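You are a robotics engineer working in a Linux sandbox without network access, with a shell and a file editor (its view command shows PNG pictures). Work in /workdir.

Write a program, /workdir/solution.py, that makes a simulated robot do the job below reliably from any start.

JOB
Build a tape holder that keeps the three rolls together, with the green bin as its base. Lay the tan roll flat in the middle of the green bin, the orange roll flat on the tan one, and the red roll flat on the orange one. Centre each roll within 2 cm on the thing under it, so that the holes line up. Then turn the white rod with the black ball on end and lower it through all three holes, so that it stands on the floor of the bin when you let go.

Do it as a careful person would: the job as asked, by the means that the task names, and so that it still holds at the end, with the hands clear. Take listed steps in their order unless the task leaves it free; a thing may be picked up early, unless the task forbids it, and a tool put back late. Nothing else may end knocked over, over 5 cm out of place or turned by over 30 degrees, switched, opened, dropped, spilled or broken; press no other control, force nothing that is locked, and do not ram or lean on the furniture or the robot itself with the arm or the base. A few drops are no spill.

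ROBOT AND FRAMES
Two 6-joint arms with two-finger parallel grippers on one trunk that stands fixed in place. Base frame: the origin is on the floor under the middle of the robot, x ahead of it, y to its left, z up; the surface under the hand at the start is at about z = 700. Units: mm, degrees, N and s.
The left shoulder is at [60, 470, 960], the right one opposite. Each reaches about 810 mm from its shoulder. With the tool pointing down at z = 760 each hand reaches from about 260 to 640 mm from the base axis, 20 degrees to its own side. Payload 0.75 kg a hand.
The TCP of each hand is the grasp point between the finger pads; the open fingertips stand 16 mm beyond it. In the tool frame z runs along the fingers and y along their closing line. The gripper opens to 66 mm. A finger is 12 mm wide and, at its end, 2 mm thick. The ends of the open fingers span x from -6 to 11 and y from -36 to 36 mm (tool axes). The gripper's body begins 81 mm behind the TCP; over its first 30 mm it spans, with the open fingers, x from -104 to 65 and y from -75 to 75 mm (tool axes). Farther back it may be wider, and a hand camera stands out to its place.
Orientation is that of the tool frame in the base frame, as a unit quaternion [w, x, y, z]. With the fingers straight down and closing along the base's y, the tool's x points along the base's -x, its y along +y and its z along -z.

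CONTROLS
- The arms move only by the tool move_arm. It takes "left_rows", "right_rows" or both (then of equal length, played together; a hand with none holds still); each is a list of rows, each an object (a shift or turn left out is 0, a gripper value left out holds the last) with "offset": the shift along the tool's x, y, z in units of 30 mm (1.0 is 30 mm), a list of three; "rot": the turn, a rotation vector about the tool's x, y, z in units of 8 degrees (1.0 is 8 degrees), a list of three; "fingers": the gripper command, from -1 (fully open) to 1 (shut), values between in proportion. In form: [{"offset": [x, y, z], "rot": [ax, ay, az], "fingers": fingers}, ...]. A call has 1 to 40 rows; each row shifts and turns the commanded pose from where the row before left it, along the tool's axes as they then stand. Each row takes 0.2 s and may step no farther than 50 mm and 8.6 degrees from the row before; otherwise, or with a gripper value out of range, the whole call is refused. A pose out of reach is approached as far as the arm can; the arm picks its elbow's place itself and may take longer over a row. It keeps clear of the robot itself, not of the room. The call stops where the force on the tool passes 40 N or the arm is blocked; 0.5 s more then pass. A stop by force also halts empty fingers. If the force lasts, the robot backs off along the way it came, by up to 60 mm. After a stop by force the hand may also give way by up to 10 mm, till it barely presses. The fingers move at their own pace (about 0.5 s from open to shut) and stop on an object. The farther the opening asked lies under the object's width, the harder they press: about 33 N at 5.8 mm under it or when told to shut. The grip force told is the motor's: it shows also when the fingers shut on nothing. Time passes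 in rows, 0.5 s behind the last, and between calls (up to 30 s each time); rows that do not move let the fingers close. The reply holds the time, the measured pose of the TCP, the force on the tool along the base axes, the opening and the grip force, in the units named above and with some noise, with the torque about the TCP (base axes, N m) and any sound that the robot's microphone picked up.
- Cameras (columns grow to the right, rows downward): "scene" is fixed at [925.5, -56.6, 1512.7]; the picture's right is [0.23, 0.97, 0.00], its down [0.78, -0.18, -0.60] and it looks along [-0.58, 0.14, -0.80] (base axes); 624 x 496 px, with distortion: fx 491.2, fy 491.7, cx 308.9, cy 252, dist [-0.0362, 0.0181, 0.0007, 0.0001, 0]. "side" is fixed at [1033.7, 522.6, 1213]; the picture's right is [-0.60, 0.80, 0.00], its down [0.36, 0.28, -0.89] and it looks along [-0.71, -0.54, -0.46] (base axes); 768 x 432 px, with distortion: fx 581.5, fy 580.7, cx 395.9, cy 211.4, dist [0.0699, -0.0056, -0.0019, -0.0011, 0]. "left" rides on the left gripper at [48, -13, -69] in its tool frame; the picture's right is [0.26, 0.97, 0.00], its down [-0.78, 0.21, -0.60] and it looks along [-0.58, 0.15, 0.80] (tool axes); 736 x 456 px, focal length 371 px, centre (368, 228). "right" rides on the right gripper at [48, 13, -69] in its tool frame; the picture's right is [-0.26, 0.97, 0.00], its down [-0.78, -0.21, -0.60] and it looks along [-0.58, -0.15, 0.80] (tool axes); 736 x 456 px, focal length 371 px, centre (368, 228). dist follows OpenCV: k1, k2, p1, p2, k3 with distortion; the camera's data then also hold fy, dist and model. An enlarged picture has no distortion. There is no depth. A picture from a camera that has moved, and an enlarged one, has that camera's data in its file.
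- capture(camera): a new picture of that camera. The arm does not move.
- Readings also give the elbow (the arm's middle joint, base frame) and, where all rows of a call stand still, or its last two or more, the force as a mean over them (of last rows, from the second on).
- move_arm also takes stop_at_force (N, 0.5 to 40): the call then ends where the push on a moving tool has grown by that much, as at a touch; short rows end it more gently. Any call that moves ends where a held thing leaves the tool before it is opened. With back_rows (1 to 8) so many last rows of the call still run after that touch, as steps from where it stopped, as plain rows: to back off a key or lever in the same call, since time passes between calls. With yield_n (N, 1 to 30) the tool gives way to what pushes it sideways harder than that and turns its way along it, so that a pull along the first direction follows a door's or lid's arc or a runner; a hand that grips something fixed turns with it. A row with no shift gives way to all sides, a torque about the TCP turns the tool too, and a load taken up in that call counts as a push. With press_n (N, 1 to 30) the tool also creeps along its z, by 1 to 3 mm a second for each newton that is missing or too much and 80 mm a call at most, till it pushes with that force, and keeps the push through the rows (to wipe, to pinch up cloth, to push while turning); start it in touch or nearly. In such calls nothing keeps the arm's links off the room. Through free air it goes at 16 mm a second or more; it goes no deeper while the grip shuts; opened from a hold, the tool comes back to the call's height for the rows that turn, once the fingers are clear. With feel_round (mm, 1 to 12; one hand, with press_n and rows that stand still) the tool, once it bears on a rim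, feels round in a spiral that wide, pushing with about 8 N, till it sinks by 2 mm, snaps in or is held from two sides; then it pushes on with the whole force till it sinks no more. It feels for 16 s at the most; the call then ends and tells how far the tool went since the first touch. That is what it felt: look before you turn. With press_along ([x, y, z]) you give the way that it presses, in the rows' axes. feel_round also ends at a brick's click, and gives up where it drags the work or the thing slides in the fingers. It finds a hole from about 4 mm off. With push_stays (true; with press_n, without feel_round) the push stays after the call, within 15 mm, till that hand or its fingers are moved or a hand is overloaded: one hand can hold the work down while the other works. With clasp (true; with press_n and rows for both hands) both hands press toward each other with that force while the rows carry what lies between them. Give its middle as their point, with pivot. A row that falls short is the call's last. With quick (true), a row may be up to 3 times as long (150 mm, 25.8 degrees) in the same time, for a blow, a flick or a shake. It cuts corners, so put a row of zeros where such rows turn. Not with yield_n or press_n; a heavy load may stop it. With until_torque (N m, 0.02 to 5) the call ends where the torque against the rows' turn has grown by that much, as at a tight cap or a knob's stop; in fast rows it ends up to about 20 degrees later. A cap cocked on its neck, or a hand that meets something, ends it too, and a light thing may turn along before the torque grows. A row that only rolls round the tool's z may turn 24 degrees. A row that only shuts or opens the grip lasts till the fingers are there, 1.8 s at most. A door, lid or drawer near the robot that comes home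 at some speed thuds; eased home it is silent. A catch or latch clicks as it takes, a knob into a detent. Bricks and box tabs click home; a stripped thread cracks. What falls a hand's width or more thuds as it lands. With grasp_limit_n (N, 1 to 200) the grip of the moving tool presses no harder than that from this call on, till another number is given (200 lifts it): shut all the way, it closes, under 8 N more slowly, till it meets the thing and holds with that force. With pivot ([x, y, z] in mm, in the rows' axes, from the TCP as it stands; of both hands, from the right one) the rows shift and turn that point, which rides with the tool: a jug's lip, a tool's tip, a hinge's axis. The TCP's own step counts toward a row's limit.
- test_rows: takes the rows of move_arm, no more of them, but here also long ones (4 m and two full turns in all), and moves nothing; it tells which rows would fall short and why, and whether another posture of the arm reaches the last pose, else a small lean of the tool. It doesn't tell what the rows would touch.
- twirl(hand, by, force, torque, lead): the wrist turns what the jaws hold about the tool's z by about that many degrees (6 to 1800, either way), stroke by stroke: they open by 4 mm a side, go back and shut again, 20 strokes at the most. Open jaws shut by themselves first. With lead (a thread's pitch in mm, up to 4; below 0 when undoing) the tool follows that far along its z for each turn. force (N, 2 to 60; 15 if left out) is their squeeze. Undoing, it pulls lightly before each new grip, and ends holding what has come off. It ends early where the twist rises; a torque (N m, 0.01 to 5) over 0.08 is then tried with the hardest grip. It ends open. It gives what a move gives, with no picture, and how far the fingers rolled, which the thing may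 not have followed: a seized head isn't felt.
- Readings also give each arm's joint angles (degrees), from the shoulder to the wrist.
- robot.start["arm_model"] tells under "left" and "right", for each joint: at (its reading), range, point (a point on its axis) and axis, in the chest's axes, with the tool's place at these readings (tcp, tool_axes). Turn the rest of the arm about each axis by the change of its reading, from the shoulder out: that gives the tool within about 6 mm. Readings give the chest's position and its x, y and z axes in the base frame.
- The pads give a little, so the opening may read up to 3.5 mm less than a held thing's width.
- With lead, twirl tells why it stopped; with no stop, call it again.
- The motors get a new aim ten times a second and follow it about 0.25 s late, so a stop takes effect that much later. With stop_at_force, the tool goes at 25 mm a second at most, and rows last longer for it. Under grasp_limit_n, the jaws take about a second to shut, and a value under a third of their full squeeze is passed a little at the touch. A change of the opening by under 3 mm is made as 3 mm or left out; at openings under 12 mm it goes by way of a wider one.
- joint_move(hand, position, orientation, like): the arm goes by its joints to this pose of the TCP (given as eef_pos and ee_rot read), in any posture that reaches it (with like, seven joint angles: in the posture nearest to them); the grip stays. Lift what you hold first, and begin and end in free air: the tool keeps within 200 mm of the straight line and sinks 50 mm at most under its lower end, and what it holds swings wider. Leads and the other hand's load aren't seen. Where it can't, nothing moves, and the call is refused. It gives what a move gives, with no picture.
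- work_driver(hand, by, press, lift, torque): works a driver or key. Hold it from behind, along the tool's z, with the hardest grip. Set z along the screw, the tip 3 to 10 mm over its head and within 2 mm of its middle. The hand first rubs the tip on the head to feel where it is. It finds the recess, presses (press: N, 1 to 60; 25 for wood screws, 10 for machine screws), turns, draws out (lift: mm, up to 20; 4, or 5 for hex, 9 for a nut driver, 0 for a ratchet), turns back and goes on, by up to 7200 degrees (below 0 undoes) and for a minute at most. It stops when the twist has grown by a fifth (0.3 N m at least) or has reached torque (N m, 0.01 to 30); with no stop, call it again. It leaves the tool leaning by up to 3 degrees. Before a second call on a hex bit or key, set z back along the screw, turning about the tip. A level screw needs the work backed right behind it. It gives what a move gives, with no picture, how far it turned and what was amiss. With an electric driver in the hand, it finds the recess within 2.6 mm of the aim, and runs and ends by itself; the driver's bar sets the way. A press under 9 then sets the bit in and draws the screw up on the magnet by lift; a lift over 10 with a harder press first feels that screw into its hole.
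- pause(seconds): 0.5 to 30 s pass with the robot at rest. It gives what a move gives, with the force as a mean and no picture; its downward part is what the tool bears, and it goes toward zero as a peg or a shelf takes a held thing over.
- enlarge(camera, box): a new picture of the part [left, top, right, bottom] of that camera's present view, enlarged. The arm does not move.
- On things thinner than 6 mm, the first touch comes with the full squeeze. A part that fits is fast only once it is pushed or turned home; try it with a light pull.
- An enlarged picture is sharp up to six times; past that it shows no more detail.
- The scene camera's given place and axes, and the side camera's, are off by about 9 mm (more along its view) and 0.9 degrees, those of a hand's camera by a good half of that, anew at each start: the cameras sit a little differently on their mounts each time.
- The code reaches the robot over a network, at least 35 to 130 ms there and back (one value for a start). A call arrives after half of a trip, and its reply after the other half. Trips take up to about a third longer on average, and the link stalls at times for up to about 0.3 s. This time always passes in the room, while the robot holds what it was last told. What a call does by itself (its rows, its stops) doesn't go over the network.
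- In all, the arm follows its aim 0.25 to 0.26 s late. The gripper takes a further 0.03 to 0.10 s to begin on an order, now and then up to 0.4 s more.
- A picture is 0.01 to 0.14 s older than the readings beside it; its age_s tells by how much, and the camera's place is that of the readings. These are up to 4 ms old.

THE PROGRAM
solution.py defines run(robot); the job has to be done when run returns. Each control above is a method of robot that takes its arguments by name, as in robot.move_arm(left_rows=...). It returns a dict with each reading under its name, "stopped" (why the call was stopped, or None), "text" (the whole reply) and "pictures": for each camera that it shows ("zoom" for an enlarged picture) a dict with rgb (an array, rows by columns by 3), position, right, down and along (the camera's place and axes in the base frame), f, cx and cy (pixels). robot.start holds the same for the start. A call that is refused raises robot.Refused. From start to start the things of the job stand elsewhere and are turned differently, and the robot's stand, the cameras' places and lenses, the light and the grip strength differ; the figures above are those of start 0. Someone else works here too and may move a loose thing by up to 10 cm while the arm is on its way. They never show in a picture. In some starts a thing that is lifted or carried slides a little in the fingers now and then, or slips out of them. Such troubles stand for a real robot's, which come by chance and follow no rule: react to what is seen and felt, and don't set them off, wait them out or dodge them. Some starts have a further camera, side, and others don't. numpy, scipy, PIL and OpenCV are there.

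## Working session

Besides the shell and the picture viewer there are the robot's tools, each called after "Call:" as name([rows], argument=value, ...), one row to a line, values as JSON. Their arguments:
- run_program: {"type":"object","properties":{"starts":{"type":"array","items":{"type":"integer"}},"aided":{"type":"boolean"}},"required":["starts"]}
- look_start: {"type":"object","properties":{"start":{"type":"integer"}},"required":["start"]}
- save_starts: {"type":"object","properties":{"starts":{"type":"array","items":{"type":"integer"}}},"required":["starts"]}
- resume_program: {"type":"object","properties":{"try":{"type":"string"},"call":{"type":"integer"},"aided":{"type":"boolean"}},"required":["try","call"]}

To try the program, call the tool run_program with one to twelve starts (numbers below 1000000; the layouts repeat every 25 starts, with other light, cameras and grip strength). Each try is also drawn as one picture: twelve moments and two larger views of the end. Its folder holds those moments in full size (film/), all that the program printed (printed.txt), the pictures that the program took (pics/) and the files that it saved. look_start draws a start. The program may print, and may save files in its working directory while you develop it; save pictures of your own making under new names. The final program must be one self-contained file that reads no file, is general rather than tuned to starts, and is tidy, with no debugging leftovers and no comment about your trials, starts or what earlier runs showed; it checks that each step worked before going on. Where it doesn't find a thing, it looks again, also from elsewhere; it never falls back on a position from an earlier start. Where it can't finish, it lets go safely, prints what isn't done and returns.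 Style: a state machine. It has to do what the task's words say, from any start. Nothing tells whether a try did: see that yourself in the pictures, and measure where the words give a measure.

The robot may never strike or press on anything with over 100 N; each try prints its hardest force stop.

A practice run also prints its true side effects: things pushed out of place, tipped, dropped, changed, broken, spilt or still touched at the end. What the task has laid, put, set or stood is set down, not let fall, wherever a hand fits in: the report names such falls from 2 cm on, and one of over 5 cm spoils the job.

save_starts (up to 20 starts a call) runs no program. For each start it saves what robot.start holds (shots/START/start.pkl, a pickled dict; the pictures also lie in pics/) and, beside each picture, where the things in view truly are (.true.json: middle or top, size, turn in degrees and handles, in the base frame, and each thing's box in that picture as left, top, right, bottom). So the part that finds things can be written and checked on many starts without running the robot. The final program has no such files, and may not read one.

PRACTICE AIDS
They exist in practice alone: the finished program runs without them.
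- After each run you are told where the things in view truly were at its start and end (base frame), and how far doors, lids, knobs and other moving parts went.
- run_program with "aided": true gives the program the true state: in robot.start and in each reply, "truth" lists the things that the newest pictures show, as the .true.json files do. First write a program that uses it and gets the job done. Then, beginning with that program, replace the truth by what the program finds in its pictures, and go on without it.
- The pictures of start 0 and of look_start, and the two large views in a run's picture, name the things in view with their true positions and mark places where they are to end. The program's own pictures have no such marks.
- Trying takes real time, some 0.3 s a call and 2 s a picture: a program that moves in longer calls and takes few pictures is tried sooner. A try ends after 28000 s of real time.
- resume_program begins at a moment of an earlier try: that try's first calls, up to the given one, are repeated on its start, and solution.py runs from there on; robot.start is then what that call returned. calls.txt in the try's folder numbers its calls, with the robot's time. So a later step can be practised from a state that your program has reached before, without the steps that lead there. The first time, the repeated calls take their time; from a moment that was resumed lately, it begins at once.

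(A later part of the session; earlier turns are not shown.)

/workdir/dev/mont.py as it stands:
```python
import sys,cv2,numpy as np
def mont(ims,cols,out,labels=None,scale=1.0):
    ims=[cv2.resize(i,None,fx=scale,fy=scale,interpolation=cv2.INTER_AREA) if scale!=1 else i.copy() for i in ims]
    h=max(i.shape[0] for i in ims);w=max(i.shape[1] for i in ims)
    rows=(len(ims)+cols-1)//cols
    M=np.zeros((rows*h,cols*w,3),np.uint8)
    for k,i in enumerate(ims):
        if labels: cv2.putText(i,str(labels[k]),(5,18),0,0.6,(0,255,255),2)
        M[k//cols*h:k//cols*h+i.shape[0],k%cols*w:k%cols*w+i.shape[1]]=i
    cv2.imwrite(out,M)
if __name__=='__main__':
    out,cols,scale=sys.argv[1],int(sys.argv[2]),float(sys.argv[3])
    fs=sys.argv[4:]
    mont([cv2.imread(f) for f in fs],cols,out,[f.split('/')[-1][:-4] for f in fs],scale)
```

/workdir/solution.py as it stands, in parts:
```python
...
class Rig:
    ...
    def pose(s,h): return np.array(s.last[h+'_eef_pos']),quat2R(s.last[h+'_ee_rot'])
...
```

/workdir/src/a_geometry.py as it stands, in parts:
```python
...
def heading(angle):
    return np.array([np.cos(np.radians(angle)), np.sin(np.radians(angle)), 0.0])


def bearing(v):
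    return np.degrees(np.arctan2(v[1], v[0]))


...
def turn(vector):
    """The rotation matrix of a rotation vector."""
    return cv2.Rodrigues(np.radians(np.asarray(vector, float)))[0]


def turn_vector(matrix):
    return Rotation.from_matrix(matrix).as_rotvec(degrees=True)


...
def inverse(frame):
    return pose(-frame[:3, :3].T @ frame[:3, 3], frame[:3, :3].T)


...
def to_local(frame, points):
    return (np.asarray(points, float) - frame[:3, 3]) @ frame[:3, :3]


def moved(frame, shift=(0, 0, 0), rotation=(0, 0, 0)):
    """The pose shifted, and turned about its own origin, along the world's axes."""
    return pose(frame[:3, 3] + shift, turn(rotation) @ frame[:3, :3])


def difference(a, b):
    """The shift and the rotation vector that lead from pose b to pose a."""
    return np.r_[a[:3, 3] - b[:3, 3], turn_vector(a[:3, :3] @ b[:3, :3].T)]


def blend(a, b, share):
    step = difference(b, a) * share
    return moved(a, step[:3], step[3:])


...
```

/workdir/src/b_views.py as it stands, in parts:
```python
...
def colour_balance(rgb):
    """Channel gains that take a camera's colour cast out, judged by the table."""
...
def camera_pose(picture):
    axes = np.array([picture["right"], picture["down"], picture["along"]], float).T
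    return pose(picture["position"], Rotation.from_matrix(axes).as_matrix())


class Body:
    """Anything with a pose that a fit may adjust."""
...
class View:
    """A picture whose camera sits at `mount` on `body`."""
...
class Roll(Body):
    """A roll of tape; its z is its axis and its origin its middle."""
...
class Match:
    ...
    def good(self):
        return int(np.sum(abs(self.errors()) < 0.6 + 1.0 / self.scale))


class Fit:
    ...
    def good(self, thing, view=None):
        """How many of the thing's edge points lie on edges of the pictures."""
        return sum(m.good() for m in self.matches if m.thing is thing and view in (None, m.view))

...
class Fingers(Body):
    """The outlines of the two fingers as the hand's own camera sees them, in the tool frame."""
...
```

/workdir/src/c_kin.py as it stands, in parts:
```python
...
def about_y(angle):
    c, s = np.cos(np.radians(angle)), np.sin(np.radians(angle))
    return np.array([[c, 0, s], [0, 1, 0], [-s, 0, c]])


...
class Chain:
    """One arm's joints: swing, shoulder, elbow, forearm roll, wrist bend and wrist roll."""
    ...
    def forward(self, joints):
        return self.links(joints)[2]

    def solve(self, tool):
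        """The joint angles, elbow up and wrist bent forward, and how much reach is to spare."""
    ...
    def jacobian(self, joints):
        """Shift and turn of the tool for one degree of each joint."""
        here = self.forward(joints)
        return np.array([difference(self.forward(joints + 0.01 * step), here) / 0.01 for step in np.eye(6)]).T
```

```bash
cd /workdir && cat > dev/exp_base.py <<'E'
import pickle
LOG=[]
def qpose(r,h):
    w,x,y,z=r[h+'_ee_rot'];return pose(r[h+'_eef_pos'],Rotation.from_quat([x,y,z,w]).as_matrix())
np.set_printoptions(precision=2,suppress=True,linewidth=200)
NAMES={'tape roll':'tan','marking tape roll':'orange','warning tape roll':'red','parts bin':'bin','downrod':'rod'}
def true_things(T):
    out={}
    for t in T:
        n=NAMES.get(t['name'])
        if n is None: continue
        c=np.array(t['centre'],float);R=turn([0,0,t['yaw']])
        if n=='bin': o=Bin();o.pose=pose(c-30*UP,R)
        elif n=='rod': o=Rod();o.pose=pose(c,R)
        else: o=Roll(n,50 if n=='orange' else 48);o.pose=pose(c,R)
        o.t=t;out[n]=o
    return out
DOWN=np.diag([-1.,1,-1])
class XArm:
    def __init__(s,rig,h):
        s.rig=rig;s.h=h;S=rig.robot.start;s.K=Chain(S,h);s.off=np.zeros(6);s.rest=np.zeros(6)
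        s.G=colour_balance(S['pictures'][h]['rgb'])
        mb=Body(inverse(qpose(S,h))@camera_pose(S['pictures'][h]))
        Fit([(View(S['pictures'][h],mb,s.G),Fingers(65.9))],{mb:[3.5]*3+[.3]*3},[12,6,3,1.5]);s.mount=mb.pose
    @property
    def q(s): return s.K.solve(qpose(s.rig.last,s.h))[0]
    @property
    def tool(s): return moved(s.K.forward(s.q+s.off),s.rest[:3],s.rest[3:])
    def learn(s,P):
        W=np.array([1,1,1,3,3,3.])
        J=s.K.jacobian(s.q+s.off)*W[:,None];d=difference(P,s.K.forward(s.q+s.off))*W
        s.off=s.off+np.linalg.solve(J.T@J+np.eye(6)*1.0,J.T@d);s.rest=difference(P,s.K.forward(s.q+s.off))
    def play(s,path,fingers=None,**kw):
        rows=[]
        for a,b in zip(path,path[1:]):
            d=inverse(a)@b;row={'offset':(d[:3,3]/30).tolist(),'rot':(turn_vector(d[:3,:3])/8).tolist()}
            if fingers is not None: row['fingers']=fingers
            rows.append(row)
        for i in range(0,len(rows),40):
            s.rig.last=r=s.rig.robot.move_arm(**{s.h+'_rows':rows[i:i+40]},**kw)
            LOG.append(dict(tag='move',r=r))
            if r['stopped']: print('STOP',r['stopped']);return r['stopped']
    def reading_for(s,P):
        return s.K.forward(s.K.solve(moved(P,-s.rest[:3],-s.rest[3:]))[0]-s.off)
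    def line(s,P,step=25,astep=6,**kw):
        a=qpose(s.rig.last,s.h);b=s.reading_for(P);d=difference(b,a)
        n=int(max(1,np.ceil(np.linalg.norm(d[:3])/step),np.ceil(np.linalg.norm(d[3:])/astep)))
        return s.play([blend(a,b,i/n) for i in range(n+1)],**kw)
    def swing(s,P,**kw):
        a=s.q;b=s.K.solve(s.reading_for(P))[0]
        n=int(max(1,np.ceil(np.linalg.norm(P[:3,3]-s.tool[:3,3])/20),np.ceil(abs(a-b).sum()/7)))
        return s.play([s.K.forward(a+(b-a)*i/n) for i in range(n+1)],**kw)
    def go(s,P,tol=1.5,n=6,**kw):
        for i in range(n):
            if s.line(P,**kw): break
            d=difference(P,s.tool)
            if np.linalg.norm(d[:3])<tol: break
        print('  go',s.h,i+1,'calls, err',difference(s.tool,P),'F',s.rig.last[s.h+'_force'],'w',s.rig.last[s.h+'_width'])
    def grip(s,w,**kw):
        s.rig.last=r=s.rig.robot.move_arm(**{s.h+'_rows':[{'fingers':1-w/33}]},**kw)
        print('  grip',r[s.h+'_width'],r[s.h+'_grip_force'],r['stopped'])
    def look(s,things,reach=[40,25,12,6,3,2],sig=[8,8,8,4,4,4]):
        r=s.rig.robot.capture(camera=s.h);b=Body(s.tool);v=View(r['pictures'][s.h],b,s.G,s.mount)
        F=Fit([(v,o) for o in things],{b:sig},reach,things)
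        print('  look',difference(b.pose,s.tool),[m.good() for m in F.matches],F.doubt[b]);s.learn(b.pose);print('   off',s.off,s.rest)
        LOG.append(dict(tag='look',r=r,last=s.rig.last,tool=b.pose,h=s.h,mount=s.mount))
    def cap(s):
        r=s.rig.robot.capture(camera=s.h);LOG.append(dict(tag='cap',r=r,last=s.rig.last,tool=s.tool,h=s.h,mount=s.mount));return r
class Rig:
    def __init__(s,robot):
        s.robot=robot;s.last=robot.start;s.T=true_things(robot.start['truth']);LOG.append(dict(tag='start',r=robot.start))
        s.L=XArm(s,'left');s.R=XArm(s,'right')
    def truth(s,r=None):
        r=r or s.robot.pause(seconds=0.5)
        s.T.update(true_things(r['truth']));return s.T
    def zoom(s,c,X,rad):
        p=s.robot.start['pictures'][c]; d=np.array(X)-p['position']; z=d@p['along']
        u=p['cx']+p['f']*(d@p['right'])/z; v=p['cy']+p['f']*(d@p['down'])/z; r=p['f']*rad/z
        H,W=p['rgb'].shape[:2]
        box=[int(max(0,u-r)),int(max(0,v-r)),int(min(W,u+r)),int(min(H,v+r))]
        try:
            r=s.robot.enlarge(camera=c,box=box);LOG.append(dict(tag='zoom',r=r,cam=c,last=s.last,tools={a.h:a.tool for a in(s.L,s.R)}));return r
        except s.robot.Refused as e: print('refused',e)
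    def save(s): pickle.dump(LOG,open('log.pkl','wb'))
def wall_grasp(roll,ang,depth=12,side=1,tilt=0):
    # ang: bearing of the grasp point from the roll's middle
    o=heading(ang);y=o*side;z=-UP;x=np.cross(y,z)
    R=np.array([x,y,z]).T@about_y(tilt)
    return pose(roll.position+46*o+(roll.half-depth)*UP,R)@pose([-3,0,0])
E
cat src/[abc]_*.py dev/exp_base.py - > solution.py <<'E'
def run(robot):
    g=Rig(robot);A=g.L;T=g.T
    tan=T['tan']
    for k,ang in enumerate([-110,-104,-98,-92,-86,-80,-74,-68]):
        tan=g.T['tan']
        P=wall_grasp(tan,ang,side=-1)
        A.swing(moved(P,[0,0,100])) if k==0 else A.go(moved(P,[0,0,75]),tol=8)
        A.go(moved(P,[0,0,45]),tol=3,fingers=-0.3)
        A.look(list(g.T.values()))
        A.go(P)
        b=dict(tan.t)
        A.grip(0)
        r=g.zoom('scene',tan.position,90);t=g.truth(r)['tan'].t
        print('ANG',ang,'rel yaw',(ang-b['yaw'])%36,'->',(bearing(-A.tool[:3,1])-t['yaw'])%36,b['centre'],b['yaw'],t['centre'],t['yaw'],t['tilt'],'in tool',to_local(A.tool,t['centre']),'W',g.last['left_width'])
        A.cap()
        if k in(0,3):
            A.go(moved(P,[0,0,40]),tol=5);r=g.zoom('scene',tan.position+40*UP,90);print('LIFTED',g.truth(r)['tan'].t,to_local(A.tool,g.T['tan'].position));A.cap()
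            A.go(P)
        A.grip(43);g.truth()
    A.go(moved(A.tool,[0,0,90]),tol=8)
    g.save()
E
```

```text
(no output)
```

Call:
run_program(starts=[0], aided=true)

```text
start 0: the program ran to its end; ended at 102 s after 139 calls; force stops 1, the hardest at 43 N; side effects: none; picture: runs/005_start0/film.png
truly, at the start (base frame, mm): tape roll middle [399.0, 306.0, 724.0], turned 146.0 degrees; first green parts bin top [425.0, 69.0, 706.0], turned 160.0 degrees; marking tape roll middle [349.0, -123.0, 725.0], turned 112.0 degrees; warning tape roll middle [617.0, -86.0, 724.0], turned 74.0 degrees; downrod middle [574.0, 274.0, 721.0], turned -132.0 degrees; parts bin middle [425.0, 69.0, 730.0], turned 160.0 degrees
truly, at the end (base frame, mm): tape roll middle [417.0, 301.0, 724.0], turned 130.0 degrees; first green parts bin top [425.0, 69.0, 706.0], turned 160.0 degrees; marking tape roll middle [349.0, -123.0, 725.0], turned 112.0 degrees; warning tape roll middle [617.0, -86.0, 724.0], turned 74.0 degrees; downrod middle [574.0, 274.0, 721.0], turned -132.0 degrees; parts bin middle [425.0, 69.0, 730.0], turned 160.0 degrees
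0.0, -7.5] w 43.2
  go left 3 calls, err [-0.74  1.12 -2.07 -0.04 -0.05  0.17] F [3.7, -0.7, 3.1] w 43.2
  look [-0.36  0.49  0.44 -0.07 -0.04 -0.23] [103, 0, 0, 34, 0] [0.26 0.32 0.48 0.39 0.26 0.36]
   off [-1.95 -0.17  0.6   4.57 -1.18 -1.49] [-0.04  0.04  0.01 -0.01 -0.02 -0.01]
  go left 6 calls, err [-1.9   1.16 -3.41  0.27  0.31  0.19] F [11.6, -5.7, -5.5] w 43.2
  grip 17.3 32.5 None
ANG -86 rel yaw 27.0 -> 26.19295715680724 [411.0, 298.0, 724.0] 139.0 [410.0, 298.0, 724.0] 140.0 0 in tool [ 1.68 44.81  8.92] W 17.3
  grip 43.5 0.0 None
  go left 1 calls, err [-4.27  0.38 -6.14  0.16  0.36 -0.39] F [-2.1, 0.0, -7.9] w 43.5
  go left 3 calls, err [ 1.11 -0.07 -1.42  0.03 -0.12  0.21] F [-9.8, 5.2, 2.9] w 43.5
  look [ 0.55 -0.26 -0.36  0.11  0.04  0.54] [100, 0, 0, 33, 0] [0.34 0.34 0.45 0.37 0.35 0.62]
   off [-1.94 -0.04  0.44  4.57 -1.11 -1.95] [ 0.03 -0.09 -0.    0.08 -0.01  0.05]
  go left 3 calls, err [-0.48  0.34 -1.27 -0.02  0.02  0.16] F [4.2, -2.2, 3.6] w 43.5
  grip 18.6 33.1 None
ANG -80 rel yaw 32.0 -> 32.04118548604737 [410.0, 298.0, 724.0] 140.0 [410.0, 298.0, 724.0] 140.0 0 in tool [ 2.51 45.5  10.61] W 18.6
  grip 42.7 0.2 None
  go left 2 calls, err [-1.03  1.    1.12  0.14  0.04  0.02] F [-0.6, -0.4, -8.7] w 42.7
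  go left 3 calls, err [ 0.69  0.41 -1.1  -0.14 -0.3   0.07] F [2.1, -1.7, 5.0] w 42.7
  look [-0.46  0.01  0.06  0.06  0.21 -0.3 ] [103, 0, 0, 24, 0] [0.36 0.4  0.48 0.42 0.48 0.85]
   off [-1.99 -0.01  0.36  4.62 -0.87 -1.81] [ 0.05 -0.02  0.03  0.01  0.05 -0.02]
  go left 6 calls, err [-0.59  1.42 -1.53  0.18  0.25  0.02] F [-0.1, -0.2, -3.6] w 42.7
  grip 18.4 32.6 None
ANG -74 rel yaw 2.0 -> 4.499790895050012 [410.0, 298.0, 724.0] 140.0 [412.0, 300.0, 724.0] 138.0 0 in tool [-0.15 45.95 10.86] W 18.4
  grip 43.5 0.1 None
  go left 2 calls, err [ 0.09 -0.1   0.68 -0.1  -0.02  0.29] F [3.8, -2.9, -6.6] w 43.5
  go left 2 calls, err [-0.08  0.01  0.75 -0.13 -0.22 -0.13] F [2.8, -2.3, 4.9] w 43.5
  look [ 0.57  0.22  0.2  -0.14 -0.1   0.  ] [103, 0, 0, 17, 0] [0.33 0.49 0.58 0.49 0.52 0.88]
   off [-1.91 -0.02  0.33  4.55 -0.92 -1.68] [ 0.01  0.02 -0.01 -0.03  0.01 -0.01]
  go left 6 calls, err [-1.25 -0.01 -2.81 -0.06  0.39 -0.21] F [11.0, -6.0, -6.2] w 43.5
  grip 15.9 33.1 None
ANG -68 rel yaw 10.0 -> 18.14557992090272 [412.0, 300.0, 724.0] 138.0 [417.0, 301.0, 724.0] 130.0 0 in tool [-3.32 44.49  8.94] W 15.9
  grip 42.7 0.0 None
  go left 1 calls, err [-2.4   1.61 -5.77  0.32  0.35 -0.04] F [-1.0, 1.3, -8.4] w 42.7
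```

```bash
cd /workdir && head -48 runs/005_start0/printed.txt | cut -c1-220; grep -E 'ANG|LIFT|STOP' runs/005_start0/printed.txt | cut -c1-250; python3 dev/mont.py dev/a.png 4 0.6 $(ls runs/005_start0/pics/*.png | sed -n '5,16p')
```

```text
  go left 1 calls, err [ 2.11 -1.25 -1.4  -0.04 -0.23 -0.04] F [3.1, -1.2, 3.6] w 42.9
  look [-1.24 -2.26 -0.34  2.03 -2.34 -3.78] [93, 0, 0, 39, 2] [0.27 0.31 0.46 0.28 0.2  0.25]
   off [-1.5  -0.21  0.48  3.39 -0.94 -0.21] [-0.46  0.19 -0.29  0.5  -0.55  0.05]
  go left 6 calls, err [-0.21  0.31 -1.13  0.35  0.2  -0.06] F [1.1, -1.3, -5.4] w 42.9
  grip 18.6 32.5 None
ANG -110 rel yaw 32.0 -> 32.05977327279811 [399.0, 306.0, 724.0] 146.0 [399.0, 304.0, 724.0] 146.0 0 in tool [ 1.81 45.04 11.06] W 18.6
  go left 1 calls, err [ 0.37 -0.97 -4.26 -0.36 -0.33  0.  ] F [11.6, -5.7, -11.3] w 26.2
LIFTED {'name': 'tape roll', 'centre': [400.0, 297.0, 738.0], 'size': [110.0, 105.0, 48.0], 'yaw': 144.0, 'tilt': 16, 'foot_top_z': [696.0, 780.0]} [-0.08 38.8  33.59]
STOP stopped in row 1 (left hand): the force on the tool passed its limit at 43 N (the readings are from after the stop); the commanded pose is now the measured one
  go left 2 calls, err [ 5.18 -4.13 18.04 -0.59 -1.41 -0.  ] F [-2.0, 0.7, 1.2] w 18.6
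  grip 43.5 0.1 None
  go left 2 calls, err [ 0.53  0.25 -0.24  0.06  0.26  0.1 ] F [-2.3, 0.2, -9.2] w 43.5
  go left 2 calls, err [ 0.35  0.28  0.46 -0.04  0.01  0.13] F [3.7, -1.7, 5.4] w 43.5
  look [ 0.02 -0.34 -0.25  0.06 -0.13  0.09] [103, 0, 0, 44, 1] [0.25 0.31 0.39 0.27 0.18 0.26]
   off [-1.8  -0.27  0.71  4.17 -1.33 -1.11] [-0.19 -0.07 -0.06  0.21 -0.22  0.1 ]
  go left 5 calls, err [ 0.49  0.4  -0.52  0.35  0.2  -0.19] F [-8.4, 6.1, 1.5] w 43.5
  grip 18.1 32.8 None
ANG -104 rel yaw 4.0 -> 8.81357830386105 [404.0, 301.0, 724.0] 144.0 [409.0, 300.0, 724.0] 139.0 0 in tool [-1.36 46.03 11.81] W 18.1
  grip 42.9 0.0 None
  go left 2 calls, err [-0.32  0.24 -0.43 -0.24  0.14  0.26] F [4.4, -2.6, -6.5] w 42.9
  go left 2 calls, err [ 2.02  0.88 -0.08  0.09 -0.26  0.13] F [0.7, 0.1, 4.8] w 42.9
  look [ 0.94 -0.22  0.62 -0.09  0.16 -0.23] [102, 0, 0, 44, 0] [0.25 0.3  0.38 0.27 0.19 0.27]
   off [-1.84 -0.26  0.54  4.33 -1.2  -1.13] [ 0.05 -0.04  0.02  0.04  0.02  0.  ]
  go left 6 calls, err [-0.5  -0.55 -2.48  0.02  0.17 -0.09] F [4.7, -3.0, -6.1] w 42.9
  grip 15.7 33.1 None
ANG -98 rel yaw 15.0 -> 16.024485550106704 [409.0, 300.0, 724.0] 139.0 [410.0, 298.0, 724.0] 138.0 0 in tool [ 1.47 44.54  9.72] W 15.7
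  grip 42.7 0.0 None
  go left 1 calls, err [-2.97  1.13 -4.37  0.2   0.34 -0.01] F [-1.7, 1.2, -8.0] w 42.7
  go left 2 calls, err [ 1.52 -0.14  0.06  0.01 -0.24  0.01] F [-7.1, 3.8, 4.0] w 42.7
  look [-0.48 -0.25 -1.26  0.24  0.05  0.3 ] [102, 0, 0, 39, 0] [0.27 0.31 0.45 0.33 0.24 0.34]
   off [-1.94 -0.05  0.47  4.47 -1.15 -1.58] [ 0.01 -0.1  -0.02  0.1  -0.03  0.05]
  go left 6 calls, err [-0.8   1.56 -1.35  0.13  0.47 -0.12] F [-5.9, 2.6, -1.8] w 42.7
  grip 16.2 33.0 None
ANG -92 rel yaw 22.0 -> 21.999442433927527 [410.0, 298.0, 724.0] 138.0 [410.0, 298.0, 724.0] 138.0 0 in tool [ 2.45 44.6  10.86] W 16.2
  go left 2 calls, err [ 1.61 -0.44  1.92 -0.14 -0.61  0.15] F [12.0, -6.3, -10.2] w 16.2
LIFTED {'name': 'tape roll', 'centre': [412.0, 296.0, 767.0], 'size': [110.0, 105.0, 48.0], 'yaw': 138.0, 'tilt': 1, 'foot_top_z': [742.0, 793.0]} [ 2.55 44.48 10.8 ]
  go left 6 calls, err [ 0.97  1.08 -1.04  0.    0.25 -0.01] F [-4.3, 3.9, 0.4] w 16.2
  grip 43.2 0.1 None
  go left 2 calls, err [-0.47  0.02 -0.16  0.17  0.15  0.24] F [-1.3, 0.0, -7.5] w 43.2
  go left 3 calls, err [-0.74  1.12 -2.07 -0.04 -0.05  0.17] F [3.7, -0.7, 3.1] w 43.2
  look [-0.36  0.49  0.44 -0.07 -0.04 -0.23] [103, 0, 0, 34, 0] [0.26 0.32 0.48 0.39 0.26 0.36]
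   off [-1.95 -0.17  0.6   4.57 -1.18 -1.49] [-0.04  0.04  0.01 -0.01 -0.02 -0.01]
  go left 6 calls, err [-1.9   1.16 -3.41  0.27  0.31  0.19] F [11.6, -5.7, -5.5] w 43.2
  grip 17.3 32.5 None
ANG -86 rel yaw 27.0 -> 26.19295715680724 [411.0, 298.0, 724.0] 139.0 [410.0, 298.0, 724.0] 140.0 0 in tool [ 1.68 44.81  8.92] W 17.3
  grip 43.5 0.0 None
  go left 1 calls, err [-4.27  0.38 -6.14  0.16  0.36 -0.39] F [-2.1, 0.0, -7.9] w 43.5
  go left 3 calls, err [ 1.11 -0.07 -1.42  0.03 -0.12  0.21] F [-9.8, 5.2, 2.9] w 43.5
ANG -110 rel yaw 32.0 -> 32.05977327279811 [399.0, 306.0, 724.0] 146.0 [399.0, 304.0, 724.0] 146.0 0 in tool [ 1.81 45.04 11.06] W 18.6
LIFTED {'name': 'tape roll', 'centre': [400.0, 297.0, 738.0], 'size': [110.0, 105.0, 48.0], 'yaw': 144.0, 'tilt': 16, 'foot_top_z': [696.0, 780.0]} [-0.08 38.8  33.59]
STOP stopped in row 1 (left hand): the force on the tool passed its limit at 43 N (the readings are from after the stop); the commanded pose is now the measured one
ANG -104 rel yaw 4.0 -> 8.81357830386105 [404.0, 301.0, 724.0] 144.0 [409.0, 300.0, 724.0] 139.0 0 in tool [-1.36 46.03 11.81] W 18.1
ANG -98 rel yaw 15.0 -> 16.024485550106704 [409.0, 300.0, 724.0] 139.0 [410.0, 298.0, 724.0] 138.0 0 in tool [ 1.47 44.54  9.72] W 15.7
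ANG -92 rel yaw 22.0 -> 21.999442433927527 [410.0, 298.0, 724.0] 138.0 [410.0, 298.0, 724.0] 138.0 0 in tool [ 2.45 44.6  10.86] W 16.2
LIFTED {'name': 'tape roll', 'centre': [412.0, 296.0, 767.0], 'size': [110.0, 105.0, 48.0], 'yaw': 138.0, 'tilt': 1, 'foot_top_z': [742.0, 793.0]} [ 2.55 44.48 10.8 ]
ANG -86 rel yaw 27.0 -> 26.19295715680724 [411.0, 298.0, 724.0] 139.0 [410.0, 298.0, 724.0] 140.0 0 in tool [ 1.68 44.81  8.92] W 17.3
ANG -80 rel yaw 32.0 -> 32.04118548604737 [410.0, 298.0, 724.0] 140.0 [410.0, 298.0, 724.0] 140.0 0 in tool [ 2.51 45.5  10.61] W 18.6
ANG -74 rel yaw 2.0 -> 4.499790895050012 [410.0, 298.0, 724.0] 140.0 [412.0, 300.0, 724.0] 138.0 0 in tool [-0.15 45.95 10.86] W 18.4
ANG -68 rel yaw 10.0 -> 18.14557992090272 [412.0, 300.0, 724.0] 138.0 [417.0, 301.0, 724.0] 130.0 0 in tool [-3.32 44.49  8.94] W 15.9
```

View /workdir/dev/a.png

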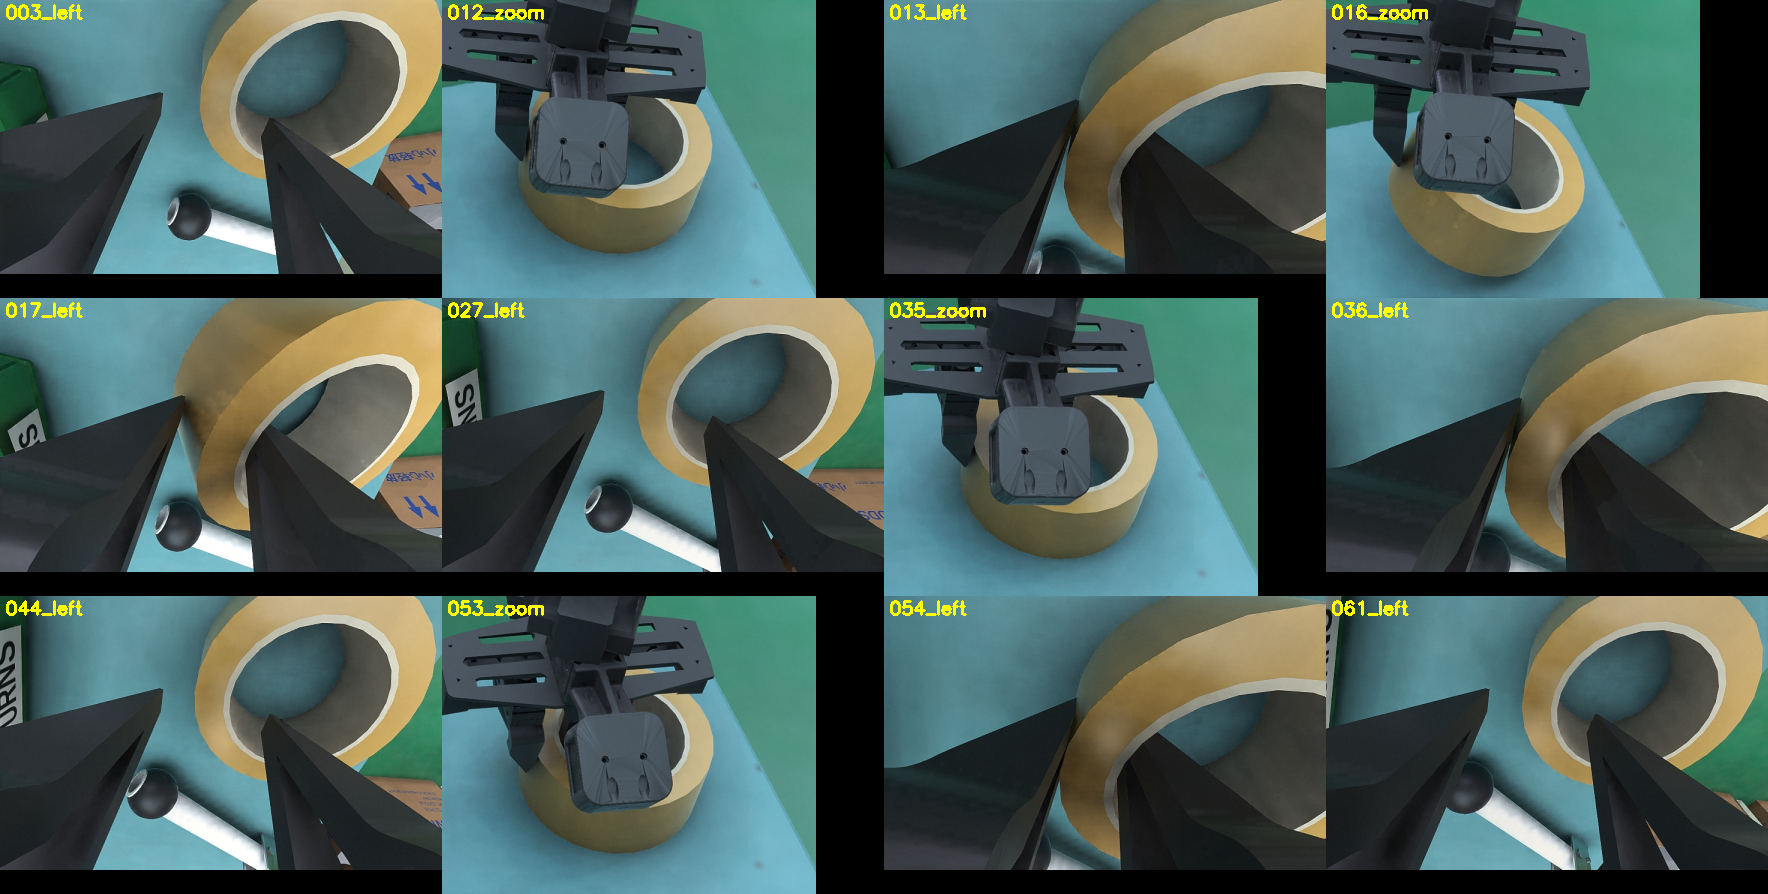

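```bash
cd /workdir && python3 - <<'E'
import pickle
L=pickle.load(open('runs/005_start0/log.pkl','rb'))
for e in L[:60]:
    r=e['r']
    if e['tag']=='move': print(r['time'],r['left_eef_pos'],r['left_force'],r['left_moment'],r['left_width'],r['left_grip_force'],r['stopped'], [k for k in r if 'sound' in k or 'heard' in k])
E
```

```text
2.6 [387.9, 261.7, 842.3] [2.9, -2.0, 5.9] [0.11, 0.37, 0.09] 65.9 0.1 None []
3.7 [388.2, 260.5, 779.6] [3.1, -1.2, 3.6] [0.21, 0.34, 0.06] 42.9 0.0 None []
4.8 [382.9, 265.0, 734.3] [-8.6, 3.5, 6.5] [0.2, 0.33, -0.06] 42.9 0.0 None []
5.6 [387.2, 265.2, 734.1] [-7.4, 3.4, 4.1] [0.09, 0.37, 0.08] 42.9 0.1 None []
6.3 [388.6, 264.6, 734.5] [-7.7, 5.0, -0.9] [-0.26, -0.37, 0.06] 42.9 0.1 None []
7.2 [388.1, 265.5, 734.5] [-2.8, 3.1, -2.6] [-0.11, -0.16, 0.03] 42.9 0.0 None []
7.9 [387.3, 265.6, 735.0] [-4.8, 3.4, -3.5] [-0.29, -0.31, 0.09] 42.9 0.1 None []
8.7 [387.9, 264.4, 735.4] [1.1, -1.3, -5.4] [0.25, 0.3, -0.03] 42.9 0.0 None []
10.6 [388.2, 262.5, 772.5] [11.6, -5.7, -11.3] [-0.39, -0.22, 0.06] 26.2 1.8 None []
11.7 [392.0, 260.5, 760.0] [-14.7, 8.1, 25.1] [0.29, 0.5, 0.0] 18.6 32.8 None []
12.7 [393.3, 260.0, 754.6] [-2.0, 0.7, 1.2] [0.29, -0.45, -0.02] 18.6 32.7 stopped in row 1 (left hand): the force on the tool passed its limit at 43 N (the readings are from after the stop); the commanded pose is now the measured one []
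15.8 [390.6, 260.0, 801.1] [-2.0, 0.0, -8.7] [-0.24, -0.31, 0.02] 43.5 0.0 None []
16.6 [397.5, 256.9, 811.8] [-2.3, 0.2, -9.2] [-0.09, -0.33, -0.02] 43.5 0.1 None []
17.5 [406.4, 253.2, 798.7] [3.1, 0.0, 4.9] [0.12, 0.42, 0.02] 43.5 0.0 None []
18.2 [397.7, 257.5, 782.3] [3.7, -1.7, 5.4] [0.27, 0.29, -0.09] 43.5 0.2 None []
19.3 [396.6, 258.3, 737.3] [2.4, -3.3, 4.1] [0.2, 0.26, -0.09] 43.5 0.0 None []
20.1 [395.9, 258.8, 734.5] [-2.9, 1.5, 4.9] [0.14, 0.41, 0.03] 43.5 0.1 None []
20.8 [396.6, 258.7, 734.7] [-10.8, 6.5, 4.1] [-0.25, -0.32, 0.08] 43.5 0.2 None []
21.6 [397.2, 259.3, 735.1] [-8.4, 5.0, 1.7] [-0.23, -0.23, 0.06] 43.5 0.0 None []
22.4 [398.4, 258.9, 736.2] [-8.4, 6.1, 1.5] [-0.25, -0.29, 0.08] 43.5 0.1 None []
26.9 [401.6, 256.5, 801.5] [-1.6, 0.4, -9.1] [-0.11, -0.37, -0.08] 42.9 0.1 None []
27.6 [406.4, 255.6, 812.0] [4.4, -2.6, -6.5] [0.3, 0.31, -0.09] 42.9 0.0 None []
28.5 [414.7, 252.6, 799.8] [2.1, -1.6, 4.4] [0.16, 0.42, 0.03] 42.9 0.0 None []
29.3 [409.1, 257.0, 782.0] [0.7, 0.1, 4.8] [0.05, 0.15, 0.0] 42.9 0.0 None []
30.4 [407.2, 258.9, 736.4] [3.5, -1.3, 5.0] [0.22, 0.32, -0.13] 42.9 0.0 None []
31.2 [404.2, 258.2, 732.5] [-9.2, 5.4, 4.5] [-0.18, -0.36, 0.01] 42.9 0.0 None []
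32.0 [405.0, 257.9, 733.4] [-10.2, 6.0, 2.6] [-0.25, -0.33, 0.09] 42.9 0.0 None []
32.7 [405.3, 257.7, 733.7] [-3.5, 2.7, 0.2] [0.07, 0.14, 0.0] 42.9 0.0 None []
33.4 [406.0, 256.5, 733.6] [2.4, -1.7, -2.7] [0.18, 0.28, -0.09] 42.9 0.0 None []
34.2 [406.3, 256.8, 733.7] [4.7, -3.0, -6.1] [-0.03, 0.09, 0.04] 42.9 0.0 None []
38.5 [408.6, 254.7, 807.3] [-1.7, 1.2, -8.0] [-0.13, -0.41, -0.01] 42.7 0.0 None []
39.5 [416.0, 251.8, 797.4] [-7.0, 3.8, 4.2] [0.13, 0.42, 0.02] 42.7 0.0 None []
40.3 [413.5, 254.2, 781.5] [-7.1, 3.8, 4.0] [-0.04, 0.08, 0.05] 42.7 0.0 None []
41.4 [415.0, 253.5, 738.9] [2.6, -0.7, 5.0] [0.25, 0.33, -0.06] 42.7 0.1 None []
42.2 [413.9, 254.2, 736.2] [-0.3, -0.7, 3.9] [-0.07, -0.15, 0.0] 42.7 0.0 None []
42.9 [412.4, 255.8, 734.9] [4.0, -2.8, 0.0] [-0.07, -0.16, 0.06] 42.7 0.2 None []
43.6 [411.4, 256.6, 735.0] [-3.4, 1.3, 0.5] [-0.14, -0.42, -0.03] 42.7 0.0 None []
44.4 [409.5, 257.7, 735.4] [-7.0, 3.0, -0.9] [-0.1, -0.34, -0.02] 42.7 0.0 None []
45.2 [412.4, 256.9, 736.2] [-5.9, 2.6, -1.8] [0.03, 0.24, 0.04] 42.7 0.1 None []
47.2 [413.1, 255.5, 769.1] [5.7, -3.5, -11.1] [-0.33, -0.3, 0.1] 16.2 33.3 None []
47.9 [414.2, 254.3, 779.6] [12.0, -6.3, -10.2] [-0.24, -0.42, -0.01] 16.2 33.5 None []
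49.0 [416.1, 253.0, 754.3] [1.2, 0.5, 3.3] [0.16, 0.29, -0.08] 16.2 32.6 None []
49.7 [410.7, 255.3, 736.1] [-7.4, 4.7, 6.2] [0.17, 0.43, -0.05] 16.2 33.2 None []
```

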